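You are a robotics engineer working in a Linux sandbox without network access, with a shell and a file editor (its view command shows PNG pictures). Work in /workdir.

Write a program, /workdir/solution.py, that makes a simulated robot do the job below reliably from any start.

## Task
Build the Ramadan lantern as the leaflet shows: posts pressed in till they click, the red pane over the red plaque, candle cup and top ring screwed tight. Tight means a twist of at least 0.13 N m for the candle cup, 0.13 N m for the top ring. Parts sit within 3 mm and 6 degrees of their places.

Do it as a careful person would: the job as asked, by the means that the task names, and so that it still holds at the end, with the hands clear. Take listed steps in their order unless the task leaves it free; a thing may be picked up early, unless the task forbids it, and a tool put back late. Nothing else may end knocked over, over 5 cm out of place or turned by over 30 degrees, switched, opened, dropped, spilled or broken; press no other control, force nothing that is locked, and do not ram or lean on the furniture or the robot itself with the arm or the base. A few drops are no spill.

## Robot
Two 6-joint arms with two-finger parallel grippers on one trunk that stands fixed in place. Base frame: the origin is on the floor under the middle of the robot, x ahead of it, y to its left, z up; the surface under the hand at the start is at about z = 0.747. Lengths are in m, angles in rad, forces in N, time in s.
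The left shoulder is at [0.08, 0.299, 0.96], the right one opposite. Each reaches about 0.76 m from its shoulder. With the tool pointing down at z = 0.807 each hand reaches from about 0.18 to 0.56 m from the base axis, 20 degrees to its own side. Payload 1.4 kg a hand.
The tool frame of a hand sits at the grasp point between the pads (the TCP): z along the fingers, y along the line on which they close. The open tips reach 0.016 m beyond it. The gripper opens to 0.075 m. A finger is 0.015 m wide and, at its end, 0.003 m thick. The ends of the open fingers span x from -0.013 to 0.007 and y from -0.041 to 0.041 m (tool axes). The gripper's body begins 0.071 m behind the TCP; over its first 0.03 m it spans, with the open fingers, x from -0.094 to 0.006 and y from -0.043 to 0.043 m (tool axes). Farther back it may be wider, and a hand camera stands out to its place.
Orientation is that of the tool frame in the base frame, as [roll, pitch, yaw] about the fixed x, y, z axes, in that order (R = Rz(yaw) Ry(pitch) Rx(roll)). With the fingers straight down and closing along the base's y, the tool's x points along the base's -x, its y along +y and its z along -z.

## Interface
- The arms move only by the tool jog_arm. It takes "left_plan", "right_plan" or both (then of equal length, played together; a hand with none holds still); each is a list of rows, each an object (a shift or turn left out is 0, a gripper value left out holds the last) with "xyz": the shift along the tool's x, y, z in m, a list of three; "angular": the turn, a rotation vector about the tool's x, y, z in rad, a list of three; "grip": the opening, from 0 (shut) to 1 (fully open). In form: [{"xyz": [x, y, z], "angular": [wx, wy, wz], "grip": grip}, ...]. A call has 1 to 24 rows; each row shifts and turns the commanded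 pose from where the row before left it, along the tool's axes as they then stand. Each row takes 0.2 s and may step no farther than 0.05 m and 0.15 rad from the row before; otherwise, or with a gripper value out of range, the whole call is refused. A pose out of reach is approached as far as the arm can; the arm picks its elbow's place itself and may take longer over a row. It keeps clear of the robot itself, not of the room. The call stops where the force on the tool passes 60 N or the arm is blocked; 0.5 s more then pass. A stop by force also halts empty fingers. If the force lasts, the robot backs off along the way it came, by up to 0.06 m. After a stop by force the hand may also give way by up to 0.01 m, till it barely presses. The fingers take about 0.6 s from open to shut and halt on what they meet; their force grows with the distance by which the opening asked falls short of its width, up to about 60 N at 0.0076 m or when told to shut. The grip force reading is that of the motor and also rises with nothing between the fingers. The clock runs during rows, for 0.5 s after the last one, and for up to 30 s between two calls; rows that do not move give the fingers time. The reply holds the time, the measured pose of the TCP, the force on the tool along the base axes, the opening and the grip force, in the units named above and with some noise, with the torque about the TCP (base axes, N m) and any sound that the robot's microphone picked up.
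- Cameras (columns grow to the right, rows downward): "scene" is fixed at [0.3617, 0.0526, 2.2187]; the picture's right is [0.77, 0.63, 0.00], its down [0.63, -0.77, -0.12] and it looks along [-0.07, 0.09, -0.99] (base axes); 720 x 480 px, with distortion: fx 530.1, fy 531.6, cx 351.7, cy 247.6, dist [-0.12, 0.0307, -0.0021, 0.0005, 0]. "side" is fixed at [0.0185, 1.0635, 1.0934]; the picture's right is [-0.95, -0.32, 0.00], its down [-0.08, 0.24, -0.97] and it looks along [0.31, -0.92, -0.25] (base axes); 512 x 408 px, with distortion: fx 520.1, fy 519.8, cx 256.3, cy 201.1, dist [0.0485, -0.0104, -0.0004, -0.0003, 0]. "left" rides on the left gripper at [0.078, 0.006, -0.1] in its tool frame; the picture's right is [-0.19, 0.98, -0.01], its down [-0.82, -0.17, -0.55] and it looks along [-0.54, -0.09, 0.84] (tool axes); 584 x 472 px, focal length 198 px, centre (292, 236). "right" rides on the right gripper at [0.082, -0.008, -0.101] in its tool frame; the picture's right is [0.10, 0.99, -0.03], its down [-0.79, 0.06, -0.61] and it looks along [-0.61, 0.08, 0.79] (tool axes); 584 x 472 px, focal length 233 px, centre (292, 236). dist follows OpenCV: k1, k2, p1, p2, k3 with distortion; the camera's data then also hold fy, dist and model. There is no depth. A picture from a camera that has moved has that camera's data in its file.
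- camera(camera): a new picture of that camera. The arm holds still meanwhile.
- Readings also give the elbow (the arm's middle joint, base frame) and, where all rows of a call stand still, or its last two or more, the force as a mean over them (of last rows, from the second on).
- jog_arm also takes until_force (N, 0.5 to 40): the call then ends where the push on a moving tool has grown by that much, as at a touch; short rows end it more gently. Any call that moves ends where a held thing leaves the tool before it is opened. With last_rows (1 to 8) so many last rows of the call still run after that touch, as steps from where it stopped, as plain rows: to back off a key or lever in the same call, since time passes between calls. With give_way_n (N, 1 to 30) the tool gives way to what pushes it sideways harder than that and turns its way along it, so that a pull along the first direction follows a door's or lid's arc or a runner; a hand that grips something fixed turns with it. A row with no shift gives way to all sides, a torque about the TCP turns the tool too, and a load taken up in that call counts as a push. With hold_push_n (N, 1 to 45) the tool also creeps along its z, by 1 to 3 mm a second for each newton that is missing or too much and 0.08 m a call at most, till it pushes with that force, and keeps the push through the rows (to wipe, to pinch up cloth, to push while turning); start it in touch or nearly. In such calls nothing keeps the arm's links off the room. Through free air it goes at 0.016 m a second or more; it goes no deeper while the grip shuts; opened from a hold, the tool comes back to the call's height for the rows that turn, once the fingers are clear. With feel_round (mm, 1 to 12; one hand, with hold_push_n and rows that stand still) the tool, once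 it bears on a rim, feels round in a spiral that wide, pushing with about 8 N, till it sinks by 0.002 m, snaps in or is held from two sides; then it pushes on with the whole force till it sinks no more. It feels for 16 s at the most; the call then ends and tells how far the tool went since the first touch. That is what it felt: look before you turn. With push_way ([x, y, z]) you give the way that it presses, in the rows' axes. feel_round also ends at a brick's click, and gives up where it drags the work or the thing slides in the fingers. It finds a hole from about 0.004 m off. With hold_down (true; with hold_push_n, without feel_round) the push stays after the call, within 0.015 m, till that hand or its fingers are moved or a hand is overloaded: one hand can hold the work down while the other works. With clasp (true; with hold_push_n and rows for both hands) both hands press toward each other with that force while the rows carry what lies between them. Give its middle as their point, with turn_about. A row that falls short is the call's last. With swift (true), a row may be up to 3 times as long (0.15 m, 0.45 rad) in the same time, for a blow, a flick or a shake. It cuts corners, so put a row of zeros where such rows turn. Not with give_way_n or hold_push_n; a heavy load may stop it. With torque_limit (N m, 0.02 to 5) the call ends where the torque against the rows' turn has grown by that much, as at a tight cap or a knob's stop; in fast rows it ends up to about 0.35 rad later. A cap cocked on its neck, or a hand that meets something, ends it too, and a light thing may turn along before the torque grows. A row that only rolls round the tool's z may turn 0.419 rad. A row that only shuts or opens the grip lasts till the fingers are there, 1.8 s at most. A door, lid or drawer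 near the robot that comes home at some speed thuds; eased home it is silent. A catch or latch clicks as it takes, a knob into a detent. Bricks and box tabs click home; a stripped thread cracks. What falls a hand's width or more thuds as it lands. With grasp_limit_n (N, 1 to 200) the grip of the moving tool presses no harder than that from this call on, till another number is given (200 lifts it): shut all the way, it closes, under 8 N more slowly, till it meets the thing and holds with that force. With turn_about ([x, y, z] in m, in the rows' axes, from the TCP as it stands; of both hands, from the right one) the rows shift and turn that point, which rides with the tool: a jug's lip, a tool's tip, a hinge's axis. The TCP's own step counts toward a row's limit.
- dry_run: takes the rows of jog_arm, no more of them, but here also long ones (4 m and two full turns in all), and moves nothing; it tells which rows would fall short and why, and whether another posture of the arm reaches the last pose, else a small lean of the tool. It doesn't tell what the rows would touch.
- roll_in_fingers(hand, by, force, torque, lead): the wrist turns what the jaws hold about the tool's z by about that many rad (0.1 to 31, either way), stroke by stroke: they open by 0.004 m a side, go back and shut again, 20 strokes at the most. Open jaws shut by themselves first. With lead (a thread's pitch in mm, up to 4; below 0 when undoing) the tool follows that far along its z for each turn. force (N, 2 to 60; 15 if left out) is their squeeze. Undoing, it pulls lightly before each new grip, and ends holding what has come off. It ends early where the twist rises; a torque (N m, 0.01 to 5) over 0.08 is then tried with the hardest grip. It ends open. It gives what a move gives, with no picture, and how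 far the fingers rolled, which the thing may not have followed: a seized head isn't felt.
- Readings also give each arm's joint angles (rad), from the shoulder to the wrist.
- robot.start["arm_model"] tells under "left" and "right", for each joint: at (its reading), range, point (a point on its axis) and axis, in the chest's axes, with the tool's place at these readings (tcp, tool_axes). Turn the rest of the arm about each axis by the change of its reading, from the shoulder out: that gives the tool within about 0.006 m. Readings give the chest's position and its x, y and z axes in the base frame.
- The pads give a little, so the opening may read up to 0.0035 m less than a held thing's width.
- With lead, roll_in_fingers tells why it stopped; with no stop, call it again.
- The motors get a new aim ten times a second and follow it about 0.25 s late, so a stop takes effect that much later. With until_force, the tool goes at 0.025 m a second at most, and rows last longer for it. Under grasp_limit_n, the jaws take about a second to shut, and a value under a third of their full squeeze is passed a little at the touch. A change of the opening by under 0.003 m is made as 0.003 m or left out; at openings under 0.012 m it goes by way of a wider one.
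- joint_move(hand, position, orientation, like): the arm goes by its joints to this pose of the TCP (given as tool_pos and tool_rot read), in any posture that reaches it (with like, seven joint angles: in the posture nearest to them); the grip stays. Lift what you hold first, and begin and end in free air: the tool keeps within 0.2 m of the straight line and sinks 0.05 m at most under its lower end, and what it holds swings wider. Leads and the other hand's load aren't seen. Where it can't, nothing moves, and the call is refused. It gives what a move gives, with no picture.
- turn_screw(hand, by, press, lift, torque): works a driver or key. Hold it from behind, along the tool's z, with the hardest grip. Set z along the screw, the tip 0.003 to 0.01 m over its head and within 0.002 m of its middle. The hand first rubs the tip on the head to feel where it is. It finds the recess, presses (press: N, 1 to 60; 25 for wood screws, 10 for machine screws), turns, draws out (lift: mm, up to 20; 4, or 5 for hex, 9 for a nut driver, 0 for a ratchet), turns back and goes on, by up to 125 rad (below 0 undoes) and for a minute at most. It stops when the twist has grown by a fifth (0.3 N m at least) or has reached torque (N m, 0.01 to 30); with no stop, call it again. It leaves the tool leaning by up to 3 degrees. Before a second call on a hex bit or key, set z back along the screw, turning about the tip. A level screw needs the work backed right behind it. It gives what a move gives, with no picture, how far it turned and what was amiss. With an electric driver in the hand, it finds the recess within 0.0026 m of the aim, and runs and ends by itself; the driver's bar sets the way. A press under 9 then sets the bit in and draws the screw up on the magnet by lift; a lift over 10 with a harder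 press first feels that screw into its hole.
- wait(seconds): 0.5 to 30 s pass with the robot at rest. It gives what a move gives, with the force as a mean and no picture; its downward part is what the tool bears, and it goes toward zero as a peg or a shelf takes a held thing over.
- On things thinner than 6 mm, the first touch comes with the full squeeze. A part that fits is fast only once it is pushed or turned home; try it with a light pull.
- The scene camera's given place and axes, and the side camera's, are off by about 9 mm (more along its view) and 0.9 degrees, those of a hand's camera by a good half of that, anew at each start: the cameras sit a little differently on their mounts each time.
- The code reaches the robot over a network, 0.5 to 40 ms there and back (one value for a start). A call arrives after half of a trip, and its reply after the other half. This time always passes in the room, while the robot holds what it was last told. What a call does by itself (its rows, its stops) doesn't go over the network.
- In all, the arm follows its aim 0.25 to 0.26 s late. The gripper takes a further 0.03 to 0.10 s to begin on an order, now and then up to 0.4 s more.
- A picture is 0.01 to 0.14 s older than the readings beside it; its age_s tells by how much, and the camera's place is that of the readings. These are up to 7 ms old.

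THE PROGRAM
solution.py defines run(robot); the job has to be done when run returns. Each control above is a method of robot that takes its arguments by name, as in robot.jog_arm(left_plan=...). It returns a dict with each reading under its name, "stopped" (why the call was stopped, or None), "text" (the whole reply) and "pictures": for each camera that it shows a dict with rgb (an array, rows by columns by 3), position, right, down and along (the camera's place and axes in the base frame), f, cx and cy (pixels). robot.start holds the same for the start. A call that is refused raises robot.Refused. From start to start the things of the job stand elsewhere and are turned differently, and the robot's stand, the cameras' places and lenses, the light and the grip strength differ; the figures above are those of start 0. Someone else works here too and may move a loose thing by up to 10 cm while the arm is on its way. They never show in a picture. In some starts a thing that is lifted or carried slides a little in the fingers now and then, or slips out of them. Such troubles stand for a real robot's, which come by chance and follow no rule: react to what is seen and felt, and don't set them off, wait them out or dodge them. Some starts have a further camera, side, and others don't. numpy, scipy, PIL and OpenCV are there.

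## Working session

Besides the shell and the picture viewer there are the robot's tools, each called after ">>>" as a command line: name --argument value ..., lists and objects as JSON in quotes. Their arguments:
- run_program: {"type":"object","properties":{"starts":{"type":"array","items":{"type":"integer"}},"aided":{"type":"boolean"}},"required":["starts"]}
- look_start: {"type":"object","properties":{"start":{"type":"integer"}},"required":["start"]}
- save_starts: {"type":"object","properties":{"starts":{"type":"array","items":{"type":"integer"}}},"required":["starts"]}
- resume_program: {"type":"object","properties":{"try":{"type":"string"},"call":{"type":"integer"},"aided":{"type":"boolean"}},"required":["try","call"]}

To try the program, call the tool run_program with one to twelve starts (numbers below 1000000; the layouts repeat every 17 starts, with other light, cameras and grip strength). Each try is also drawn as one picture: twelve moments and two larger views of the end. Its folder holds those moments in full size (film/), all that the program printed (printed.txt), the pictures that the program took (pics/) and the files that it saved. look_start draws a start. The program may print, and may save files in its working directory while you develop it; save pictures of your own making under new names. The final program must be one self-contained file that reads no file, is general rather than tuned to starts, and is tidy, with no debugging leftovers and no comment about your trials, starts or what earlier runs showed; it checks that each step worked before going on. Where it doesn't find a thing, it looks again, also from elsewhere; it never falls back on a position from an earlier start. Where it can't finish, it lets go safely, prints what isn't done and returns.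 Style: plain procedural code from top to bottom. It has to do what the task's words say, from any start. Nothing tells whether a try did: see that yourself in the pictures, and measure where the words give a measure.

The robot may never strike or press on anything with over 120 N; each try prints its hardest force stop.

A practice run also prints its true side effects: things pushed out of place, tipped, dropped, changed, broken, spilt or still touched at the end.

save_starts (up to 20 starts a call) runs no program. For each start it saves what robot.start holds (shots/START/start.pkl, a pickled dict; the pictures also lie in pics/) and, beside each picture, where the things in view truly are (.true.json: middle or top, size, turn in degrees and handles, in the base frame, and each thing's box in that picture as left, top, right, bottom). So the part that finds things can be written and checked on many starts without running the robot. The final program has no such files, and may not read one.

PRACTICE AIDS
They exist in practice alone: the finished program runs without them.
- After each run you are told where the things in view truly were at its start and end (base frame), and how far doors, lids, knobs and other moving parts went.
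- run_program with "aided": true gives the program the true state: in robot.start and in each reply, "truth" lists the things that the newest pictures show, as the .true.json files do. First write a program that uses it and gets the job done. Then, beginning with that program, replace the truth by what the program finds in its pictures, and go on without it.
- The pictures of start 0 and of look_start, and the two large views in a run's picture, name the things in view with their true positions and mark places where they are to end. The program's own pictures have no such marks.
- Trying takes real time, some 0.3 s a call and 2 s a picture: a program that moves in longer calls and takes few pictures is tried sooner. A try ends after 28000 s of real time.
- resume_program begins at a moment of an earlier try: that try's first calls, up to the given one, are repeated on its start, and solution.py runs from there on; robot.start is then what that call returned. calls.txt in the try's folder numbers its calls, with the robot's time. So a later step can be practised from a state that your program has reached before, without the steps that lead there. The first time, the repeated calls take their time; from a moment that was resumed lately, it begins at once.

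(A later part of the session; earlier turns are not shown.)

```bash
cd /workdir; cat src/e_*.py
```

```text
# ---------------------------------------------------------------- finding things by colour and shape

CELL = 0.003
PANE_COLOURS = ('red', 'green', 'blue', 'yellow')
POSTS = ('post 1', 'post 2', 'post 3', 'post 4')
LAYERS = np.arange(27) * 2 * CELL
# How each kind can rest on a level top; all but the ring are laid out upright.
RESTS = {kind: [np.eye(3), rx(QUARTER)] for kind in ('post', 'pane', 'candle')}
RESTS.update(plinth=[np.eye(3)], roof=[np.eye(3), rx(2.18)], cup=[np.eye(3), rx(1.1), rx(QUARTER), rx(np.pi)],
             ring=[rx(1.81), rx(1.45) @ rz(0.6), rx(1.45) @ rz(-0.6), np.eye(3)])


def learn_greys(views):
    """Each camera's colour cast, from its own grey fingers."""
    for hand in HANDS:
        own = [view for view in views if view['hand'] == hand]
        fingers = cv2.erode(1 - beside_gripper(own[0], 1), np.ones((25, 25), np.uint8)) > 0
        grey = np.median([np.median(view['rgb'][fingers], axis=0) / np.median(view['rgb'][fingers]) for view in own], 0)
        ARM[hand]['grey'] = (grey / grey.mean()).astype(np.float32)


def likeness(view, colour, rgb):
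    """How much some pixels of a view look like a colour, from 0 to 1."""
    r, g, b = np.log(rgb / ARM[view['hand']]['grey'] + 6).transpose(2, 0, 1)
    if colour == 'red':
        value = np.minimum(r - g - 0.45, 2.5 * (r - g) - (r - b)) / 0.5
    elif colour == 'green':
        value = (g - np.maximum(r, b + 0.1)) / 0.3
    elif colour == 'blue':
        value = (b - g - 0.3) / 0.4
    elif colour == 'white':
        value = np.exp(np.minimum(r, b)) / 200
    elif colour == 'warm':
        value = (r - b) / 0.25
    else:
        value = np.minimum(r - b - 0.45, 4 * (0.66 * (r - b) - r + g)) / 0.9
    return np.clip(value, 0, 1)


def seen_on(plane, size, cell, view, picture):
    """A picture as it falls on a plane; rows run along the plane's x, columns along its y."""
    P = (inv(view['T']) @ plane)[:3]
    H = np.array([[view['f'], 0, CENTRE[0]], [0, view['f'], CENTRE[1]], [0, 0, 1]]) @ (P[:, [1, 0, 3]] * [cell, cell, 1])
    flat = cv2.warpPerspective(picture, H, (size[1], size[0]), flags=cv2.INTER_LINEAR | cv2.WARP_INVERSE_MAP)
    flat[H[2, 0] * np.arange(size[1]) + H[2, 1] * np.arange(size[0])[:, None] + H[2, 2] < 0.02] = 0
    return flat


def trust_in(view, level):
    """How much each pixel counts: the hand not at all; on a level plane the near ones most, the leaflet not."""
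    weight = beside_gripper(view, 4).astype(np.float32)
    if level:
        eye, way = view['T'][:3, 3], rays(view, np.indices((59, 73))[::-1].reshape(2, -1).T * 8 + 3.5)
        nearness = np.exp(-0.7 * (norm(way[:, :2]) / np.maximum(-way[:, 2], 0.01)) ** 2)
        nearness[hidden(eye + 2 * way, eye, np.vstack([solids_of([THINGS['leaflet']]), view['hands']]))] = 0
        weight *= cv2.resize(nearness.reshape(59, 73).astype(np.float32), SIZE)
    return weight


def below(view, plane, size, cell):
    """The first and last cells of the part of a grid that lies near a view."""
    return np.clip((apply(inv(plane), view['T'][:3, 3])[:2] + [[-0.5], [0.5]]) / cell, 0, size).astype(int)


def mosaic(views, picture_of, planes, size, cell=CELL):
    """The mean of the views' pictures on some planes."""
    total = np.zeros((len(planes), *size, np.atleast_3d(picture_of(views[0])).shape[2] + 1), np.float32)
    for view in views:
        low, high = below(view, planes[0], size, cell)
        if np.all(high > low):
            weight = trust_in(view, planes[0][2, 2] > 0.9)
            weighted = np.dstack([np.atleast_3d(picture_of(view)) * weight[..., None], weight]).astype(np.float32)
            for plane, part in zip(planes, total[:, low[0]:high[0], low[1]:high[1]]):
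                part += seen_on(plane @ shift(*low * cell, 0), high - low, cell, view, weighted)
    return total[..., :-1] / (total[..., -1:] + 0.02)


def bench():
    """The strip of the table in front of the leaflet, as a patch: its corner's pose and its size in cells."""
    corner = THINGS['leaflet']['T'] @ shift(-0.6, -0.42, 0)
    return raised(corner, WORLD['table'] - corner[2, 3]), np.array([400, 170])


def patch_around(point, reach):
    return shift(point[0] - reach, point[1] - reach, WORLD['table']), np.full(2, int(2 * reach / CELL))


def colour_volume(views, colour, patch, heights):
    planes = [raised(patch[0], height) for height in heights]
    return mosaic(views, lambda view: np.sqrt(likeness(view, colour, view['rgb'])), planes, patch[1])[..., 0]


def level_edges(views, patch, height):
    """The level edges at a height, as complex numbers: twice the angle of the edge's normal, and as their
    length how well the views agree on it."""
    plane, size = patch[0] @ shift(-CELL / 4, -CELL / 4, height), patch[1]
    total, count = np.zeros(2 * size, np.complex64), np.full(2 * size, 0.3, np.float32)
    for view in views:
        low, high = below(view, plane, 2 * size, CELL / 2)
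        if np.all(high > low + 2):
            flat, weight = (seen_on(plane @ shift(*low * CELL / 2, 0), high - low, CELL / 2, view, picture)
                            for picture in (np.sqrt(view['rgb'] + np.float32(4)), np.sqrt(trust_in(view, True))))
            twice = sum(np.moveaxis((cv2.Sobel(flat, -1, 0, 1) + 1j * cv2.Sobel(flat, -1, 1, 0)) ** 2, 2, 0))
            weight = cv2.erode(weight, np.ones((5, 5), np.uint8))
            total[low[0]:high[0], low[1]:high[1]] += weight * twice / (np.abs(twice) + 4)
            count[low[0]:high[0], low[1]:high[1]] += weight
    return (total / count).reshape(size[0], 2, size[1], 2).mean((1, 3))


def resting(kind, R):
    """The pose of a part that is turned by R and rests on a level top, with its middle over the origin."""
    thing = {'kind': kind, 'T': pose(R)}
    return pose(R, [*-middle(thing)[:2], -skin(thing)[:, 2].min()])


def best_cells(values, count):
    return np.column_stack(np.unravel_index(np.argsort(-values.ravel())[:count], values.shape))


def look_up(grid, cells, offsets):
    strides = np.array(grid.strides) // grid.itemsize
    return grid.ravel().take((cells @ strides[-2:])[:, None] + offsets.round().astype(int) @ strides, mode='clip')


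def best_places(kind, patch, cells, poses, scores):
    """The poses that score best, each at a place of its own that no known thing takes up."""
    taken, left, places = solids_of(THINGS.values()), np.max(scores, axis=0), []
    while left.max() > 0 and len(places) < 4:
        i = left.argmax()
        thing = {'kind': kind, 'T': patch[0] @ shift(*cells[i] * CELL, 0) @ poses[np.argmax([row[i] for row in scores])]}
        left[norm(cells - cells[i]) * CELL < 0.018] = 0
        if (distance([middle(thing) + 0.01 * UP], taken)[0] > 0.008 and (distance(skin(thing), taken) < -0.002).mean() < 0.04
                and distance([middle(thing)], WORLD['furniture'])[0] > -0.004):
            places.append(thing['T'])
    return places


def places_by_body(kind, rests, patch, volume):
    """Where a part would be full of its colour and the space round it not."""
    poses, scores, cells, root = [], [], None, np.sqrt(volume)
    for R in rests:
        rest = {'kind': kind, 'T': resting(kind, R)}
        cloud = np.random.default_rng(0).uniform(skin(rest).min(0) - 0.02, skin(rest).max(0) + 0.02, (30000, 3))
        cloud = cloud[cloud[:, 2] > 0.12 * skin(rest)[:, 2].max()]
        gap = distance(cloud, solids_of([rest]))
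        inside, around = cloud[(gap < 0) & (gap > -0.008)][:90], cloud[(gap > 0.006) & (gap < 0.016)][:130]
        if cells is None:
            layer = volume[int((inside[:, 2].mean() + 0.009) / (2 * CELL))]
            width = 2 * int(np.ptp(inside[:, :2], axis=0).min() / CELL / 2) + 1
            cells = best_cells(cv2.blur(layer, (width, width)) - cv2.blur(layer, (2 * width + 5, 2 * width + 5)), 4000)
        turns = np.arange(24) * np.pi / 12 if R[2, 2] < 0.9 else np.arange(9 if SYMMETRY[kind] else 1) * np.pi / 18
        for T in [pose(rz(turn), height * UP) for turn in turns for height in (0, BOARD * WORLD['mm'])]:
            fill, halo = (look_up(root, cells, apply(T, p)[:, [2, 0, 1]] / CELL / [2, 1, 1]) for p in (inside, around))
            scores.append(fill.mean(1) - np.square(np.square(halo)).mean(1) ** 0.25)
            poses.append(T @ rest['T'])
    return best_places(kind, patch, cells, poses, scores)


def places_by_rim(kind, patch, edges_at, tint_at):
    """Where level edges and the colour at them look like a standing pane's or candle's top, or the ring's loop."""
    mm = WORLD['mm']
    if kind == 'ring':
        marks, heights = np.vstack([hoop(LOOP + k * WIRE, 0) for k in (-1, 0, 1)]), np.array([7, 13, 19]) * mm
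        hanging = pose(rx(QUARTER)) @ shift(0, 0, -LOOP_MIDDLE * mm)
    else:
        marks = edge([-PANE_HALF, 0, 0], [PANE_HALF, 0, 0], 3) if kind == 'pane' else hoop(11, 0)
        heights = np.add([0, BOARD], PANE_TOP if kind == 'pane' else CANDLE_TOP) * mm
        hanging = shift(0, 0, -heights[0])
    width, inward, power = {'pane': (3, 0.7, 1), 'candle': (9, 0.7, 3), 'ring': (13, 1, 1)}[kind]
    layers, poses, scores = [(height, edges_at(height), tint_at(height - 3 * mm)) for height in heights], [], []
    cells = best_cells(sum(cv2.blur(np.abs(edges) * tint ** 2, (width, width)) for _, edges, tint in layers), 5000)
    for height, edges, tint in layers:
        for turn in np.arange(48 if kind == 'pane' else 1) * np.pi / 48:
            offsets, along = (marks[:, :3] @ rz(turn).T)[:, :2] * mm / CELL, marks[:, 3:] @ rz(turn).T
            met = (-look_up(edges, cells, offsets) * (along[:, 0] - 1j * along[:, 1]) ** 2).real.mean(1)
            scores.append(met * look_up(tint, cells, inward * offsets).mean(1) ** power)
            poses.append(pose(rz(turn), height * UP) @ hanging)
    return best_places(kind, patch, cells, poses, scores)


def colour_of(name):
    return {'candle': 'white'}.get(name, name if name in PANE_COLOURS else 'brass')


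def kind_of(name):
    return 'pane' if name in PANE_COLOURS else name.split()[0]


def contrast(thing, views):
    """How much more of its colour a thing shows than what is seen just beside it."""
    own, sums = solids_of([thing]), np.zeros((2, 2))
    for view in views:
        eye, pixels = view['T'][:3, 3], project(view, skin(thing))
        low, high = np.clip([pixels.min(0) - 6, pixels.max(0) + 6], 0, SIZE - 1)
        pixels = np.random.default_rng(0).uniform(low, high, (400, 2))
        near, far = (eye + rays(view, pixels) * (norm(middle(thing) - eye) + more) for more in (0, 0.15))
        free = ~hidden(near, eye, in_the_way(view, all_but(thing)))
        looks = likeness(view, colour_of(thing['name']), sample(view['rgb'], pixels[None], cv2.INTER_LINEAR))[0]
        beside = hidden(far, eye, own, -6 * MM) & ~hidden(far, eye, own, -1.5 * MM)
        sums += [(looks[free & part].sum(), (free & part).sum()) for part in (hidden(far, eye, own), beside)]
    return np.subtract(*sums[:, 0] / (sums[:, 1] + 5))


def gleam(view):
    """How much brassier or brighter each pixel is than its surroundings."""
    looks = np.dstack([255 * likeness(view, 'brass', view['rgb']), view['rgb']]).astype(np.uint8)
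    more = looks.astype(np.float32) - cv2.medianBlur(looks, 61)
    shine = cv2.morphologyEx(np.maximum(more[..., 1], 0), cv2.MORPH_TOPHAT, np.ones((7, 7), np.uint8))
    return cv2.GaussianBlur(np.clip(np.maximum(more[..., 0] / 255, shine / 80), 0, 0.6), (0, 0), 1.0)


def likeliest_rings(thing, views):
    """By random trial, the poses near a rough one in which the ring covers the most brass and the least else."""
    rng, mm, T = np.random.default_rng(0), WORLD['mm'], thing['T']
    balls = np.vstack([circle(LOOP, 0, 20) @ rx(QUARTER) + LOOP_MIDDLE * UP, *(circle(8, z, 8) for z in (2.8, 9))]) * mm
    maps = [gleam(view) - 0.15 for view in views]
    poses = np.array([about(pivot, rz(k * np.pi / 10)) @ T for pivot in (apply(T, LOOP_MIDDLE * mm * UP), middle(thing)) for k in range(20)])
    for spread in 0.82 ** np.arange(12):
        moves = np.tile(np.eye(4), (800, 1, 1))
        moves[:, :3, :3] = Rotation.from_rotvec(rng.normal(0, spread, (800, 3)) * [0.15, 0.15, 0.4]).as_matrix()
        moves[:, :3, 3] = rng.normal(0, 0.003 * spread, (800, 3)) + 0.02 * (UP - moves[:, :3, 2])
        poses, worth = poses[np.arange(800) % 40] @ moves, 0
        cloud = balls @ poses[:, :3, :3].transpose(0, 2, 1) + poses[:, None, :3, 3]
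        for view, looks in zip(views, maps):
            pixels = project(view, cloud)
            flat = (pixels @ [1, 1j] * norm(view['T'][:3, 3] - T[:3, 3]) / view['f']).astype(np.complex64)
            crowding = np.maximum(1 - np.abs(flat[:, None] - flat[:, :, None]) / 0.007, 0).sum(1)
            worth += (sample(looks, pixels, cv2.INTER_LINEAR) / crowding).sum(1)
        poses = poses[np.argsort(-worth)[:40]]
    return poses[::6]


def likely_poses(thing):
    """A rough pose and those that it is easily mistaken for."""
    T, kind = thing['T'], thing['kind']
    if T[2, 2] < 0.9:
        return [about(middle(thing), rz(turn)) @ T @ shift(0, 0, z * MM) for turn in (0, np.pi) for z in (0, -6, 6)]
    levels = [T] + [raised(T, WORLD['table'] + height - T[2, 3]) for height in (0, BOARD * MM)]
    moves = [shift(x * MM, 0, 0) for x in (0, -7, 7)] if kind == 'pane' else [pose(rz(k * np.pi / 8)) for k in range(4)]
    return [level @ move for level in levels for move in moves] if kind in ('post', 'pane') else [T]


def settle(thing, views):
    """Fits a thing that is known only roughly; returns how well its edges and its colour bear the result out."""
    views, kind = best_views(thing, views, 8), thing['kind']
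    if kind == 'ring':
        starts, spread, reaches = likeliest_rings(thing, views[:5]), (1.5, 1.5, 1.5, 6, 6, 6), (2.5, 2)
    else:
        lean = 5 if kind == 'roof' or thing['T'][2, 2] < 0.9 else 0.3
        starts, spread = likely_poses(thing), (5, 5, 3, lean, lean, 12)
        reaches = (8, 6, 4, 3, 2) if kind in ('plinth', 'roof') else (4, 3, 2)
    fit_from(starts, [thing], views[:5], spread, reaches)
    return fit([thing], views, spread, (2, 2, 1.5))[0] + min(contrast(thing, views), 0.3)


def search(name, views, places):
    """Tries a part at some places in turn, and notes the one where it fits best."""
    best = (0.58, None)
    for tries, T in enumerate(places):
        thing = {'name': name, 'kind': kind_of(name), 'T': T}
        score = settle(thing, views)
        note('   try', name, middle(thing) * 1000, score, contrast(thing, best_views(thing, views, 8)), level=2)  # DEV
        best = max(best, (score, thing), key=lambda pair: pair[0])
        if best[0] > 0.8 - 0.03 * tries:
            break
    if best[1]:
        THINGS[name] = best[1]
        best[1]['score'] = best[0]  # DEV


def find_parts(names, views, patch, fallen=False):
    """Looks for some parts on a patch of the table; returns the names of those that it misses."""
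    volume = cache(lambda colour: colour_volume(views, colour, patch, LAYERS) ** 3)
    edges_at = cache(lambda height: level_edges(views, patch, height))
    for name in names:
        THINGS.pop(name, None)
        kind, colour, places = kind_of(name), colour_of(name), []
        rests = [[R] for R in RESTS[kind]] if fallen else [RESTS[kind][:3 if kind == 'ring' else 1]]
        if colour == 'brass' or fallen:
            places += [places_by_body(kind, some, patch, volume(colour)) for some in rests]
        if kind in ('pane', 'candle', 'ring'):
            places.append(places_by_rim(kind, patch, edges_at, lambda height: colour_volume(views, colour, patch, [height])[0]))
        search(name, views, [T for row in zip_longest(*places) for T in row if T is not None])
    return [name for name in names if name not in THINGS]


def find_leaflet(views, points):
    """Finds the leaning plane that holds most features, and the page from how they spread in it."""
    points, best = points[(points[:, 2] > WORLD['table'] - 0.04) & (norm(points[:, :2]) < 1.1)], (0, None, None)
    for turn in np.radians(np.arange(-170, -10, 0.5)):
        R = rz(turn) @ rx(QUARTER - PAGE_LEAN)
        depth = points @ R[:, 2]
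        close = np.exp(-((depth - depth[:, None]) / 0.004) ** 2)
        if close.sum(1).max() > best[0]:
            best = (close.sum(1).max(), R, points[close[close.sum(1).argmax()] > 0.3])
    _, R, printed = best
    printed = printed[np.all(np.abs((printed - np.median(printed, 0)) @ R) < [0.3, 0.22, 1], axis=1)]
    normal = np.linalg.svd(printed - printed.mean(0))[2][2]
    R = rotmat(np.cross(R[:, 2], normal) * np.sign(R[:, 2] @ normal)) @ R
    low, high = np.percentile(printed @ R, [2, 98], axis=0)
    page = pose(R, R @ ((low + high) / 2 - [0, PAGE_HEIGHT * MM / 2, 0]))
    leaflet = THINGS['leaflet'] = {'name': 'leaflet', 'kind': 'leaflet', 'T': page @ pose(rx(PAGE_LEAN - QUARTER))}
    views = best_views(leaflet, views, 10)
    for step, reaches in ((0.015, (8, 5, 3)), (0.006, (5, 4, 3, 2))):
        starts = [shift(*R @ [x, y, 0]) @ leaflet['T'] for x, y in product((-step, 0, step), repeat=2)]
        fit_from(starts, [leaflet], views[:6], (10, 10, 1, 0.2, 0.2, 2), reaches, page)
    return fit([leaflet], views, (4, 4, 2, 0.5, 0.5, 1), frame=page)[0] > 0.4


def read_leaflet(views):
    """The panes' colours in the order back, left, right, front, from the leaflet's fifth and sixth picture."""
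    leaflet = THINGS['leaflet']
    page, views = leaflet['T'] @ pose(rx(QUARTER - PAGE_LEAN)), best_views(leaflet, views, 6)
    patches = [page @ shift(x * MM, y * MM, 0) for x, y in ((165, 208), (141, 204), (-154, 66), (-90, 225))]
    colours = np.median(mosaic(views, lambda view: view['rgb'], patches, np.array([12, 18]), MM), axis=(1, 2))
    r, g, b = np.log((colours[:3] + 6) / (colours[3] + 6)).T
    looks = {'green': g - (r + b) / 2, 'blue': b - g, 'yellow': r - (g + b) / 2}
    note('leaflet', looks, level=2)  # DEV
    return (*max(permutations(looks), key=lambda order: sum(looks[c][i] for i, c in enumerate(order))), 'red')


def level_on(thing, views):
    """Turns the frame so that a thing stands level in it, and takes the table's height from its foot."""
    motion = about(thing['T'][:3, 3], rotmat(np.cross(thing['T'][:3, 2], UP)))
    for holder, key in [(arm, 'base') for arm in ARM.values()] + [(other, 'T') for other in THINGS.values()]:
        holder[key] = motion @ holder[key]
    place_views(views)
    WORLD['table'] = thing['T'][2, 3]


def find_plinth(views):
    """Finds the plinth, trying several sizes, and takes the size of all parts from it."""
    tried = []
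    for scale in (0.94, 0.98, 1.02):
        make_shapes(scale)
        if not find_parts(['plinth'], views, bench()):
            plinth = THINGS['plinth']
            for _ in range(3):
                score, growth = fit([plinth], best_views(plinth, views, 16), (4, 4, 4, 0.3, 0.3, 3), growth=0.03)
                make_shapes(WORLD['mm'] / MM * (1 + growth))
            tried.append((score, WORLD['mm'] / MM, plinth))
    if tried:
        note('plinth', [(round(a, 2), round(b, 3)) for a, b, _ in tried], level=2)  # DEV
        _, scale, THINGS['plinth'] = max(tried, key=lambda row: row[0])
        THINGS['plinth']['score'] = _  # DEV
        make_shapes(scale)
    return bool(tried)


def find_blocks(views, height, size, slack, count):
    """Finds the level rectangles of about a size that stand on the bench, such as the boards; returns their solids."""
    corner, cells = bench()[0] @ shift(-0.18, -0.03, 0), bench()[1] + [120, 40]
    edges, found, blocks = level_edges(views, (corner, cells), height), [], []
    half, leeway = (np.array(size) / 2 / CELL).round().astype(int), int(slack / CELL)
    for turn in np.radians(np.arange(-30, 30.1, 0.75)):
        T = about(np.r_[cells / 2, 0], rz(turn))
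        along = cv2.warpAffine((edges * np.exp(-2j * turn)).real, T[[1, 0]][:, [1, 0, 3]], cells[::-1],
                               flags=cv2.INTER_LINEAR | cv2.WARP_INVERSE_MAP)
        lines = [cv2.blur(along, (2 * half[1] - 9, 1)), cv2.blur(-along, (1, 2 * half[0] - 9))]
        near = [np.sqrt(np.maximum(maximum_filter1d(lines[k], 2 * leeway + 1, k), 0)) for k in (0, 1)]
        score = sum(np.roll(near[k], side * half[k], k) for k in (0, 1) for side in (-1, 1)) / 4
        for cell in best_cells(score * (score == maximum_filter1d(score.max(1), 150)[:, None]), count):
            steps = [cell[k] + side * half[k] + np.arange(-leeway, leeway + 1) for k in (0, 1) for side in (-1, 1)]
            cuts = [lines[0][:, cell[1]]] * 2 + [lines[1][cell[0]]] * 2
            sides = [step[cut.take(step, mode='clip').argmax()] for step, cut in zip(steps, cuts)]
            found.append((score[tuple(cell)], apply(corner, apply(T, block(*sides, -9, height / CELL)) * CELL)))
    for score, corners in sorted(found, key=lambda pair: -pair[0]):
        if score > 0.48 and len(blocks) < count and all(norm(corners.mean(0) - b.mean(0)) > 0.3 for b in blocks):
            note('block', score, corners.mean(0), level=2)  # DEV
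            blocks.append(corners)
    return blocks


def turn_to_plaque(views):
    """Turns the plinth's frame so that the red plaque lies on its -y side; tells whether one side is clearly red."""
    plinth, mm, reds = THINGS['plinth'], WORLD['mm'], []
    for k in range(4):
        spots = apply(plinth['T'] @ pose(rz(k * QUARTER)), np.linspace([-18, -66, 14], [18, -66, 14], 9) * mm)
        seen = [likeness(view, 'red', sample(view['rgb'], project(view, spots)[None])).mean() for view in views
                if share_seen(view, spots, THINGS.values()) > 0.8]
        reds.append(sum(seen) / (len(seen) + 1))
    move_to(WORLD['built'], plinth['T'] @ pose(rz(np.argmax(reds) * QUARTER)))
    note('plaque', np.array(reds))  # DEV
    return max(reds) > 0.1 + 1.5 * sorted(reds)[2]
```

```bash
cd /workdir; cat src/f_*.py
```

```text
# ---------------------------------------------------------------- keeping clear

TRUNK = np.array([faces_of(block(-0.3, 0.16, -0.44, 0.44, 0.6, 0.86)), faces_of(block(-0.1, 0, -0.04, 0.04, 0.8, 1.6))]
                 + [faces_of(np.vstack([circle(0.055, -0.1), circle(0.055, 0.09)]) + FOOT[hand]) for hand in HANDS])
BALL = unit(np.vstack([np.eye(3), -np.eye(3), block(-1, 1, -1, 1, -1, 1)]))
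LINK_RADIUS = 0.042
ARM_MARGIN = np.repeat([0.008, 0.025], [9, 10])[:, None, None] * [0, 0, 0, 1]
OPEN = 0.075
TUCKED = [np.array([0, -0.1, 1.45, 1.3, 0, 0]), np.array([0, -0.6, 1.7, 1.2, 0, 0]), np.array([0, 0.1, 1.0, 1.1, 0, 0])]
PARKED = {'left': TUCKED[0] + [0.9, 0, 0, 0, 0, 0], 'right': TUCKED[0] - [0.7, 0, 0, 0, 0, 0]}


def links(hand, q):
    """Points along an arm, from its shoulder to its wrist."""
    places = apply(ARM[hand]['base'], FOOT[hand] + skeleton(q + ARM[hand]['offset'])[0])
    return np.vstack([np.linspace(places[1], places[2], 5), np.linspace(places[2], places[3], 5)[1:], places[4]])


def arm_solids(hand, q, width):
    balls = [np.c_[BALL, -BALL @ centre - LINK_RADIUS] for centre in links(hand, q)]
    return np.vstack([placed(gripper(hand, width)['faces'], true_pose(hand, q, ARM[hand])), balls])


def obstacles(things, arms=()):
    """What to keep clear of: the furniture, some things and, with room to spare, some arms' solids."""
    return {'faces': np.vstack([WORLD['furniture'], solids_of(things)] + [faces - ARM_MARGIN for faces in arms]),
            'skin': np.vstack([np.zeros((0, 3))] + [skin(thing) for thing in things])}


def gap_to(room, points, faces):
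    """The gap between a body, given by its skin and its solids, and the obstacles or the table."""
    centre = points.mean(0)
    reach = norm(points - centre).max() + 0.04
    near_faces = room['faces'][(room['faces'] @ np.r_[centre, 1]).max(1) < reach]
    near_skin = room['skin'][norm(room['skin'] - centre) < reach]
    return min(distance(points, near_faces).min(), distance(near_skin, faces).min(initial=0.04),
               points[:, 2].min() - WORLD['table'])


def clearance(hand, q, width, room, load=None, slack=0.0):
    """The smallest gap round an arm and its load. The fingertips count as farther off by the slack."""
    T, shape = true_pose(hand, q, ARM[hand]), gripper(hand, width)
    faces = placed(shape['faces'], T)
    gaps = [gap_to(room, apply(T, shape['fingers']), faces[[0, 2]]) + slack,
            gap_to(room, apply(T, shape['body']), np.delete(faces, [0, 2], 0)),
            distance(links(hand, q)[3:], room['faces']).min() - LINK_RADIUS,
            distance(apply(forward(hand, q), np.vstack(shape['solids'])), TRUNK).min()]
    if load:
        carried = {'kind': load['kind'], 'T': T @ load['hold']}
        gaps.append(gap_to(room, skin(carried), solids_of([carried])))
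    return min(gaps)


def effort(hand, a, b):
    """About how far the hand travels between two postures, its turn counted in."""
    return norm((b - a) * [0.45, 0.45, 0.4, 0.3, 0.25, 0.15])


def route(hand, start, goal, width, room, load, detours=150):
    """Postures that lead from one to another with nothing in the way, or None."""
    gap = cache(lambda *q: clearance(hand, np.array(q), width, room, load))

    def clear(a, b):
        for q in np.linspace(a, b, int(effort(hand, a, b) / 0.02) + 2):
            wanted = min(0.028, *(gap(*end) - 0.002 + 0.1 * effort(hand, q, end) for end in (start, goal)))
            if gap(*q) < wanted:
                return False
        return True

    def lifted(q, tucked, share):
        return q + share * (tucked - q) * [0, 1, 1, 1, 1, 0]

    rng, shares = np.random.default_rng(0), (0, 0.25, 0.55, 1)
    ways = [[start, lifted(start, tucked, a), lifted(goal, tucked, b), goal]
            for tucked in TUCKED for a in shares for b in shares]
    ways.sort(key=lambda way: sum(effort(hand, a, b) for a, b in zip(way, way[1:])))
    for _ in range(detours):
        tucked = TUCKED[rng.integers(len(TUCKED))]
        asides = [np.clip(lifted(q, tucked, rng.uniform(0, 0.6)) + rng.normal(0, 0.2, 6), Q_LOW + 0.1, Q_HIGH - 0.1)
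                  for q in (start, goal)]
        ways.append([start, asides[0], lifted(asides[0], tucked, 1), lifted(asides[1], tucked, 1), asides[1], goal])
    return next((way[1:] for way in ways if all(b[2] > FOREARM_BEND + 0.2 and clear(a, b) for a, b in zip(way, way[1:]))), None)


# ---------------------------------------------------------------- choosing grasps and viewpoints

# Per kind, in mm: the heights at which the pads may take it, the handiest first, each with its width there.
GRIPS = {'cup': [(23, 32), (6, 18)], 'candle': [(44, 22), (51, 22), (28, 22), (12, 22)], 'post': [(106, 16), (75, 16), (40, 16)],
         'pane': [(101, 3), (80, 3), (30, 3), (7, 3)], 'roof': [(61, 42)], 'ring': [(6, 22), (LOOP_MIDDLE, 2 * WIRE)]}
DEPTH = {'cup': STUD, 'candle': CUP_TOP - CUP_FLOOR, 'post': PEG, 'pane': PANE_TOP + 1, 'roof': SKIRT, 'ring': STUD}
SCREWED = ('cup', 'ring')
PAD, APPROACH, STROKE_OPENING, FIRST_TURN = 0.009, 0.035, 0.052, 0.4
HAND_OVER = 3.0   # what it costs to pass a part to the other hand
TILTS = np.radians([15, 0, 25, 35, -15, -30, 45, 52, 60, 67, 75, -45, -60, -70, -80, 82, 90, -90, 104])


def grasp(point, heading, tilt):
    """The tool's pose with the middle of its pads at a point."""
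    return pose(pointing(heading, tilt), point) @ shift(0, 0, -PAD)


def grasps(thing, batch):
    """Ways to take a thing: the tool's pose in the thing's frame as the jaws come, and the thing's pose in the shut
    jaws. After the first batch they may lie off a flat thing's middle, stand askew to it, open less or lie lower."""
    kind, mm = thing['kind'], WORLD['mm']
    if batch:
        ways = np.random.default_rng(batch).uniform([0, -1.5, -10, -1.2, 0.008, -len(GRIPS[kind])],
                                                    [2 * np.pi, 2.4, 30, 1.2, 0.015, len(GRIPS[kind])], (4000, 6))
        ways[:, 3] -= np.clip(ways[:, 3], -0.4, 0.4)
        ways = np.maximum(ways, [0, -9, 0, -9, 0, 0])
    else:
        count = SYMMETRY[kind] if kind in ('post', 'pane') else 24
        ways = product(bearing(thing['T'][2]) + np.arange(count) * 2 * np.pi / count, TILTS, [0], [0],
                       [0.012 if kind == 'pane' else 0.016], [0])
    for heading, tilt, back, skew, spare, site in ways:
        height, width = GRIPS[kind][int(site)]
        shallow = (back / 6 * (width > 10) + 2 * (thing['T'][2, 2] < 0.7)) * MM
        back, skew = (0, 0) if width > 10 else (back, 0.6 * skew) if kind == 'pane' else (LOOP - 3, skew)
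        if width < 10 or kind == 'post':
            heading -= wrap(heading, 2 * np.pi / SYMMETRY[kind])
        point = rz(heading) @ [-back * np.sign(tilt), 0, height + min(0.15 * back, 2)] * mm
        G = grasp(point, heading, tilt) @ shift(0, 0, -min(shallow, 0.005))
        yield {'cost': 0.5 * (tilt - 0.25) ** 2 + 3 * abs(skew) + 0.01 * back + 60 * (0.016 - spare + shallow) + 0.7 * int(site),
               'at': about(point, rz(skew)) @ G, 'hold': inv(G), 'width': width * mm,
               'opening': width * mm + spare + 0.025 * abs(skew)}


def fits(kind, hand, option):
    """Whether the hand touches a part with its pads alone."""
    shape, held = gripper(hand, option['width'] + 0.004), {'kind': kind, 'T': option['hold']}
    return (distance(shape['skin'], solids_of([held])).min() > 0 and distance(skin(held), shape['faces']).min() > 0
            and distance(skin(held), shape['faces'][4:]).min() > 0.005)


def strain(q):
    """How near a posture is to the joints' limits and to a straight elbow."""
    return np.square(np.maximum(1 - np.r_[q - Q_LOW, Q_HIGH - q, (q[2] - FOREARM_BEND - 0.2) / 2] / 0.25, 0)).sum()


def cost_of(hand, T, heights, width=None, room=None, slack=0.004, least=0.006):
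    """What it costs to hold the tool at some heights over a pose: endless where it can't, more where it is tight."""
    postures = []
    for height in heights:
        postures.append(joints_for(hand, raised(T, height)))
        if postures[-1] is None:
            return np.inf
    gap = min(clearance(hand, q, width, room, slack=slack) for q in postures) if room else 1
    return np.inf if gap < least else max(map(strain, postures)) + np.interp(gap / MM, [0, 6, 9, 12, 18], [12, 2, 1.1, 0.5, 0])


def pick_options(thing, batches=8):
    """The grasps that can be reached from above with about level jaws, cheapest first. Those that have missed cost more."""
    room, slack, options = obstacles(all_but(thing)), 0.004 if thing['T'][2, 2] > 0.7 else 0.01, []
    for batch in range(batches):
        if any(option['cost'] < batch for option in options):
            break
        for option in grasps(thing, batch):
            T = thing['T'] @ option['at']
            for hand in HANDS if abs(T[2, 1]) < 0.2 + 0.05 * batch and T[2, 2] < -0.1 else ():
                cost = cost_of(hand, T, (0, APPROACH), option['opening'], room, slack, 0.002)
                cost += option['cost'] + 8 * T[2, 1] ** 2
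                coming = {'hold': inv(raised(T, 0.015)) @ thing['T'], 'width': option['opening'] - 0.006}
                if cost < np.inf and fits(thing['kind'], hand, option) and fits(thing['kind'], hand, coming):
                    cost += sum(2 * np.exp(-np.square((T - missed) * [2, 2, 2, 120]).sum()) for missed in WORLD['missed'])
                    options.append({**option, 'cost': cost, 'hand': hand})
    return sorted(options, key=lambda option: option['cost'])


def place_option(kind, hand, hold, seats, room=None):
    """The cheapest of a held part's like poses in some seats, the far ones first: cost and pose."""
    count, best = SYMMETRY[kind] if kind in ('post', 'pane', 'roof') else 24, (np.inf, None)
    heights, opening = (0, DEPTH[kind] * WORLD['mm'] + 0.02), GRIPS[kind][0][1] * WORLD['mm'] + 0.01
    for T in [seat @ pose(rz(2 * np.pi * k / count)) for seat in seats for k in range(count)]:
        q = joints_for(hand, T @ inv(hold))
        cost = np.inf if q is None else 0.1 * q[5] ** 2 + 0.06 / norm(T[:3, 3] - foot(hand))
        if cost < np.inf and cost + strain(q) < best[0]:
            turns = (0, -FIRST_TURN) if kind in SCREWED else (0,)
            cost += max(cost_of(hand, T @ pose(rz(turn)) @ inv(hold), heights, opening, room, 0.008) for turn in turns)
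            best = min(best, (cost, T), key=lambda pair: pair[0])
    return best


def transfer(kind, options, seats, room=None):
    """The cheapest of some grasps for taking a part and putting it into a seat: cost and grasp."""
    best = (np.inf, None)
    for option in options:
        if option['cost'] + 0.1 < best[0]:
            cost = option['cost'] + min(HAND_OVER, place_option(kind, option['hand'], option['hold'], seats, room)[0])
            best = min(best, (cost, option), key=lambda pair: pair[0])
    return best


def foot(hand):
    return apply(ARM[hand]['base'], FOOT[hand])


def showing_poses(hand, room):
    """Free poses of a tool over the bench that the other hand can get at too, the easiest first."""
    found, rng = [], np.random.default_rng(0)
    for *spot, heading, tilt, roll in rng.uniform([0.3, 0.06, 0.1, -1.3, -0.3, -2], [1.1, 0.3, 0.3, 1.3, 2, 2], (5000, 6)):
        point = apply(bench()[0], spot)
        far = max(norm(point - foot(side)) for side in HANDS)
        if far < 0.62 and len(found) < 300 and distance([point], room['faces'])[0] > 0.08:
            T = pose(pointing(bearing(point - foot(hand)) + heading, tilt, roll), point)
            cost = max(cost_of(hand, T @ shift(0, 0, -back), (0,), OPEN, room) for back in (0, APPROACH))
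            found += [(cost + 2 * far + spot[2], T)] if cost < 0.7 else []
    return [T for _, T in sorted(found, key=lambda pair: pair[0])]


def meetings(kind, giver, held, wanted, poses, room):
    """Those of some grasps with which the other hand can take a held part over, each with a pose for the giver."""
    taker, own = OTHER[giver], placed(gripper(giver, held['width'] + 0.012)['faces'], inv(held['hold']))
    for option in wanted:
        apart = distance(apply(option['at'], gripper(taker, option['opening'])['skin']), own).min() > 0.006
        for T in poses[giver] if apart else ():
            postures = [joints_for(taker, T @ held['hold'] @ option['at'] @ shift(0, 0, -back), 0.12) for back in (0, APPROACH)]
            if all(q is not None for q in postures):
                both = {**room, 'faces': np.vstack([room['faces'], arm_solids(giver, joints_for(giver, T), held['width']) - ARM_MARGIN])}
                if (min(clearance(taker, q, option['opening'], both) for q in postures) > 0
                        and clearance(giver, joints_for(giver, T), held['width'], room, {**held, 'kind': kind}) > 0.02):
                    yield {**option, 'hand': taker}, T
                    break


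def hand_over_option(thing, giver, seats):
    """How the other hand may take a load over: to put it in itself, or else to give it back in a better grasp."""
    kind, taker, room, upright = thing['kind'], OTHER[giver], obstacles(all_but(thing)), {**thing, 'T': np.eye(4)}
    ways = [{**way, 'at': inv(way['hold']), 'opening': way['width'] + 0.02}
            for way in [*grasps(upright, 0), *islice(grasps(upright, 1), 400)]]
    ways = sorted((way for way in ways if fits(kind, taker, way)), key=lambda way: way['cost'])
    poses = {hand: showing_poses(hand, room) for hand in HANDS}
    good = {hand: [way for way in ways[:200] if place_option(kind, hand, way['hold'], seats, room)[0] < 2] for hand in HANDS}
    and_back = (found for found in meetings(kind, giver, thing, ways, poses, room)
                if any(meetings(kind, taker, found[0], good[giver], poses, room)))
    return next(meetings(kind, giver, thing, good[taker], poses, room), None) or next(and_back, None)


def resting_option(thing, hand, seats=()):
    """The best way to set a load down on free table, so that it can be taken anew for some seats: cost and tool pose."""
    kind, held, room, found = thing['kind'], thing['T'], obstacles(all_but(thing)), [(np.inf, None)]
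    ways = np.random.default_rng(0).uniform([0.35, 0.08, 0, 0, 0], [0.85, 0.38, 2 * np.pi, 2 * np.pi, len(RESTS[kind])], (9000, 5))
    for x, y, heading, spin, rest in ways:
        R = rz(heading) @ RESTS[kind][int(rest)] @ rz(spin - wrap(spin, 2 * np.pi / (SYMMETRY[kind] or 72)))
        thing['T'] = bench()[0] @ shift(x, y, 0) @ resting(kind, R)
        T = raised(thing['T'] @ inv(thing['hold']), 0.003 * (R[2, 2] < 0.7))
        if abs(T[2, 1]) < 0.2 and distance(skin(thing), room['faces']).min() > 0.015:
            cost = cost_of(hand, T, (0, APPROACH), thing['width'] + 0.012, room, 0.01)
            if cost < np.inf:
                found.append((cost / 4 + (transfer(kind, pick_options(thing, 1), seats, room)[0] if seats else 0), T))
                if min(cost for cost, _ in found) < 1.5 + len(found) / 30:
                    break
    thing['T'] = held
    return min(found, key=lambda pair: pair[0])


def stroke_option(hand, point, room=None):
    """The best clockwise stroke about the upright through a point: worth, tilt, first and last heading."""
    best = (0, 0, 0, 0)
    for tilt in (0.25, 0.45, 0, 0.65, 0.85, -0.25):
        first, headings = None, bearing(point - foot(hand)) + np.linspace(1.8, -1.8, 19)
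        for heading in headings if best[0] < 3.4 - abs(tilt - 0.25) else ():
            if cost_of(hand, grasp(point, heading, tilt), (0.006,), STROKE_OPENING, room) < 2:
                first = heading if first is None else first
                best = max(best, (first - heading - abs(tilt - 0.25), tilt, first, heading))
            else:
                first = None
    return best


def seat_of(name, number=0):
    """Where a part belongs, in the plinth's frame; a post in the socket with the given number."""
    mm, kind = WORLD['mm'], kind_of(name)
    if kind == 'post':
        return pose(p=square(SOCKET, PLINTH_TOP - PEG)[number] * mm)
    if kind == 'pane':
        return pose(rz((2, 3, 1, 0)[WORLD['panes'].index(name)] * QUARTER)) @ shift(0, -SOCKET * mm, PLINTH_TOP * mm)
    roof = POST_TOP - PEG - SKIRT
    return shift(0, 0, (PLINTH_TOP + {'cup': 0, 'candle': CUP_FLOOR, 'roof': roof, 'ring': roof + DOME_TOP}[kind]) * mm)


def seats_for(name):
    """The seats that are still free for a part."""
    seats = [seat_of(name, number) for number in range(4 if name in POSTS else 1)]
    taken = [inv(THINGS['plinth']['T']) @ thing['T'] for thing in WORLD['built'] if thing['kind'] == 'post']
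    return [seat for seat in seats if all(norm((seat - T)[:3, 3]) > 0.02 for T in taken)]


def building_spot():
    """A free pose for the plinth, turned clockwise from where it is, at which the hands can do all the rest."""
    plinth, spots, best = THINGS['plinth'], [], (np.inf, None)
    room = obstacles(all_but(plinth, THINGS['cup']))
    options = {name: pick_options(THINGS[name]) for name in (*PANE_COLOURS, 'post 1', 'roof', 'candle') if name in THINGS}
    options = {name: found[:8] + found[8::len(found) // 8 + 1] for name, found in options.items() if found}
    for x, y in product(np.arange(-0.3, 0.31, 0.02), np.arange(-0.285, -0.08, 0.02)):
        spot = np.r_[apply(THINGS['leaflet']['T'], [x, y, 0])[:2], plinth['T'][2, 3]]
        way = np.linspace(plinth['T'][:3, 3], spot, 4)[1:, None] + circle(0.094, 0.008, 24) * WORLD['mm'] / MM
        tight = max(0, 0.012 - distance(way.reshape(-1, 3), room['faces']).min())
        crowded = max(0, 0.16 - distance([spot + 0.08 * UP], room['faces'])[0])
        far = {hand: norm((spot - foot(hand))[:2]) for hand in HANDS}
        stretch = sum(max(0, far[found[0]['hand']] - 0.42) ** 2 for found in options.values())
        cost = 200 * tight + 15 * crowded + 300 * (min(far.values()) - 0.35) ** 2 + 30 * stretch
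        spots.append((cost + 3 * norm(spot - plinth['T'][:3, 3]), *spot))
    for cost, *spot in sorted(spots)[:8]:
        loop = spot + seat_of('ring')[:3, 3] + LOOP_MIDDLE * WORLD['mm'] * UP
        cost += (3.6 - max(stroke_option(hand, loop)[0] for hand in HANDS)) ** 2 / 2
        for turn in np.arange(8) * np.pi / 12 if cost < best[0] else ():
            T = pose(rz(-turn) @ plinth['T'][:3, :3], spot)
            costs = [transfer(kind_of(name), found, [T @ seat_of(name)])[0] - found[0]['cost']
                     for name, found in options.items()]
            best = min(best, (cost + 0.1 * turn + sum(costs), T, costs), key=lambda pair: pair[0])
    note('spot', best[0], np.array(best[2]))  # DEV
    return best[1]


def viewpoints(hand, points, others, other_arm, floor):
    """Postures from which a hand's camera sees some points: worth, posture and the direction of its view."""
    arm, target, room, found = ARM[hand], points.mean(0), obstacles(THINGS.values(), [other_arm]), []
    rng, corners = np.random.default_rng(WORLD['troubles']), np.vstack(gripper(hand, OPEN)['solids'])
    for heading, tilt, roll, *aside in rng.uniform([-1.4, -0.2, -2.2, -0.6, -0.6], [1.4, 1.4, 2.2, 0.6, 0.1], (240, 5)):
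        R, sight, away = pointing(bearing(target - foot(hand)) + heading, tilt, roll), unit(np.r_[aside, 1]), 0.15
        while away < 0.45:
            T = pose(R, target) @ shift(*-apply(arm['mount'], sight * away))
            q = joints_for(hand, T, 0.1)
            gap = 0 if q is None else min(clearance(hand, q, OPEN, room), apply(T, corners)[:, 2].min() - floor + 0.015)
            if gap > 0.03:
                view = {'hand': hand, 'T': T @ arm['mount'], 'f': arm['f'], 'width': OPEN, 'hands': other_arm}
                found.append((share_seen(view, points, others) ** 2 / away, q, view['T'][:3, :3] @ sight))
                break
            away += 0.06 - 1.5 * gap
    return found
```

```bash
cd /workdir; cat src/g_*.py
```

```text
# ---------------------------------------------------------------- moving and looking
# A step that doesn't work raises RuntimeError, with what was seen or felt.

GIVE = 1 / np.array([400, 400, 400, 20, 20, 15])   # how far a motor falls behind its aim, rad per N m
STILL = {'xyz': [0, 0, 0]}


def require(condition, trouble):
    if not condition:
        raise RuntimeError(trouble)


def reading(hand, name):
    return WORLD['reply'][f'{hand}_{name}']


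def read_pose(hand):
    return pose(Rotation.from_euler('xyz', reading(hand, 'tool_rot')).as_matrix(), reading(hand, 'tool_pos'))


def lens_pose(picture):
    u, _, vt = np.linalg.svd(np.column_stack([picture['right'], picture['down'], picture['along']]))
    return pose(u @ vt, picture['position'])


def posture(hand):
    return inverse(hand, read_pose(hand))


def tool(hand):
    return true_pose(hand, posture(hand), ARM[hand])


def jog(hand, rows, **options):
    """Plays some rows, and keeps track of the load: where it is, whether it has clicked home or has been lost."""
    arm = ARM[hand]
    for first in range(0, len(rows), 24):
        reply = WORLD['reply'] = WORLD['robot'].jog_arm(**{hand + '_plan': rows[first:first + 24]}, **options)
        trouble = reply['stopped'] or 'out of reach' in reply['text'] and 'out of reach'
        for side, load in [(side, ARM[side]['load']) for side in HANDS if ARM[side]['load']]:
            load['T'] = tool(side) @ load['hold'] if side == hand else load['T']
            load['fast'] |= load['kind'] == 'post' and 'snap' in str(reply.get('heard'))
            if reading(side, 'width') < load['width'] / 2:
                ARM[side]['load'], trouble = None, f"the {load['name']} has slipped out"
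                load['T'] = raised(load['T'], WORLD['table'] - skin(load)[:, 2].min())
        if trouble:
            arm.update(aim=posture(hand), goal=tool(hand), lag=np.zeros(6))
            raise RuntimeError(trouble)


def drive(hand, aims, still=0, **options):
    """Leads the motors' aims through some postures."""
    poses = [forward(hand, ARM[hand]['aim'])]
    for a, b in zip([ARM[hand]['aim'], *aims], aims):
        coarse = np.array([forward(hand, q) for q in np.linspace(a, b, 7)])
        steps = np.linalg.inv(coarse[:-1]) @ coarse[1:]
        count = int(6 * max(norm(steps[:, :3, 3]).max() / 0.042, norm(rotvec(steps[:, :3, :3])).max() / 0.13)) + 1
        poses += [forward(hand, q) for q in np.linspace(a, b, count + 1)[1:]]
    steps = [inv(A) @ B for A, B in zip(poses, poses[1:])]
    ARM[hand]['aim'] = aims[-1]
    jog(hand, [{'xyz': D[:3, 3].tolist(), 'angular': rotvec(D[:3, :3]).tolist()} for D in steps] + [STILL] * still, **options)


def set_jaws(hand, opening, force=200):
    jog(hand, [{'grip': min(float(opening) / OPEN, 1.0)}], grasp_limit_n=force)


def pushing(hand, q, force):
    """How far the aims have to lie beyond a posture for the pads to push down with a force."""
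    places, axes, R = skeleton(q)
    levers = places[5] - R @ (WRIST - PAD * UP) - places
    return (GIVE + ARM[hand]['flex']) * np.cross(levers, axes)[:, 2] * force


def aims_for(hand, poses, force=0.0):
    postures = [joints_for(hand, T, 0.0) for T in poses]
    require(all(q is not None for q in postures), f"the {hand} hand can't reach that far")
    ARM[hand]['goal'] = poses[-1]
    return [q + ARM[hand]['lag'] + pushing(hand, q, force) for q in postures]


def glide(hand, T, step=0.012, force=0.0, still=0):
    """Moves the tool in a straight line."""
    drive(hand, aims_for(hand, line(ARM[hand]['goal'], T, step), force), still)


def twist(hand, point, angle, force=0.0):
    """Turns the tool clockwise about the upright through a point."""
    turns = np.linspace(0, -angle, int(abs(angle) / 0.125) + 2)[1:]
    drive(hand, aims_for(hand, [about(point, rz(turn)) @ ARM[hand]['goal'] for turn in turns], force))


def off_goal(hand):
    """How far the foot of the load, or the middle of the pads, is from where it should be."""
    tip = ARM[hand]['load']['hold'][:3, 3] if ARM[hand]['load'] else PAD * UP
    return apply(tool(hand), tip) - apply(ARM[hand]['goal'], tip)


def home_in(hand, T, tolerance=0.4 * MM):
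    """Moves the tool in a straight line, then shifts the aims till it really is there."""
    arm = ARM[hand]
    glide(hand, T, 0.008)
    for _ in range(6):
        note('     home', off_goal(hand) * 1000, level=3)  # DEV
        if norm(off_goal(hand) * [1, 1, 0.5]) < tolerance:
            break
        arm['lag'] = np.clip(arm['lag'] + 0.75 * (joints_for(hand, T, 0.0) - posture(hand)), -0.02 - GIVE, 0.02 + GIVE)
        glide(hand, T)


def solids_now(hand):
    return arm_solids(hand, posture(hand), reading(hand, 'width'))


def room_for(hand, *left_out):
    return obstacles(all_but(ARM[hand]['load'], *left_out), [solids_now(OTHER[hand])])


def travel(hand, q, still=1):
    """Takes an arm to a posture, round whatever is in the way."""
    arm = ARM[hand]
    require(q is not None, f"the {hand} hand can't reach that far")
    if effort(hand, posture(hand), q) > 0.015:
        way = route(hand, posture(hand), q, reading(hand, 'width'), room_for(hand), arm['load'])
        require(way, f'no free way for the {hand} arm')
        arm.update(goal=true_pose(hand, q, arm), lag=np.zeros(6), amend=np.eye(4))
        drive(hand, [b for a, b in zip([posture(hand), *way], way) if norm(b - a) > 1e-6], still)


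def look(hand):
    arm, picture = ARM[hand], WORLD['robot'].camera(camera=hand)['pictures'][hand]
    view = {'hand': hand, 'q': inverse(hand, lens_pose(picture) @ inv(arm['bracket'])), 'rgb': picture['rgb'],
            'f': arm['f'], 'slack': 0.2, 'width': reading(hand, 'width'),
            'other': (posture(OTHER[hand]), reading(OTHER[hand], 'width'))}
    place_views([view])
    return {**view, 'T': arm['amend'] @ view['T']}


def survey_postures(hand, first):
    """Postures of all sorts, high over the table, that look at the whole bench."""
    postures = []
    for i, heading in enumerate(np.linspace(*{'left': (1.35, -0.85), 'right': (-0.6, 1.0)}[hand], 22), first):
        far, high, tilt, lean, roll = (0.5 + i * np.array([0.618, 0.414, 0.732, 0.449, 0.16])) % 1
        R = pointing(heading, 0.65 * tilt) @ rx(0.9 * lean - 0.45) @ rz(1.6 * np.sin(2 * np.pi * roll))
        reached = (joints_for(hand, pose(R, FOOT[hand] + rz(heading) @ [reach, 0, 0.09 * high - 0.005]), 0.06)
                   for reach in np.arange(0.26 + 0.08 * far + 0.05 * tilt, 0.2, -0.02))
        postures += [q for q in reached if q is not None][:1]
    return postures


def wake(robot):
    WORLD.update(robot=robot, reply=robot.start, errors=np.zeros(2 * len(ARM_SPREAD)), table=0.75,
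                 furniture=TRUNK, built=[], missed=[], troubles=0)
    make_shapes(1.0)
    for hand in HANDS:
        picture = robot.start['pictures'][hand]
        ARM[hand] = {'bracket': inv(read_pose(hand)) @ lens_pose(picture), 'f': picture['f'], 'load': None,
                     'aim': posture(hand), 'goal': read_pose(hand), 'lag': np.zeros(6), 'amend': np.eye(4)}
        ARM[hand].update(arm_from(np.zeros(len(ARM_SPREAD)), hand))


def find_all(views, points):
    """Finds the leaflet, the plinth, the furniture and the parts."""
    THINGS.clear()
    learn_greys(views)
    require(find_leaflet(views, points), 'the leaflet is not to be seen')
    level_on(THINGS['leaflet'], views)
    WORLD['panes'] = read_leaflet(views)
    require(find_plinth(views), 'the plinth is not to be seen')
    level_on(THINGS['plinth'], views)
    WORLD['built'] = [THINGS['plinth']]
    require(turn_to_plaque(views), 'the red plaque is not to be seen')
    blocks = find_blocks(views, BOARD * WORLD['mm'], np.multiply((250, 280), WORLD['mm']), 0.003, 2)
    blocks += find_blocks(views, 0.085, (0.22, 0.286), 0.016, 1)
    trunk = pose(rz(bearing(foot('left') - foot('right')) - QUARTER), foot('left')) @ shift(*-FOOT['left'])
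    WORLD['furniture'] = np.array([*placed(TRUNK, trunk), *map(faces_of, blocks)])
    missing = find_parts(['roof', *POSTS, 'cup', 'ring', *PANE_COLOURS, 'candle'], views, bench())
    find_parts(missing, views, bench())


def survey(views):
    """Looks all over the bench, adding to some views; calibrates the arms from them, and finds what is there."""
    for hand in HANDS:
        drive(hand, [PARKED[hand]])
    for hand, first in product(HANDS, [len(views)]):
        for q in survey_postures(hand, first):
            drive(hand, [q], 2)
            views.append(look(hand))
        drive(hand, [PARKED[hand]])
    keep('survey', views)  # DEV
    find_all(views, calibrate(views))
    checkpoint('survey')  # DEV
```

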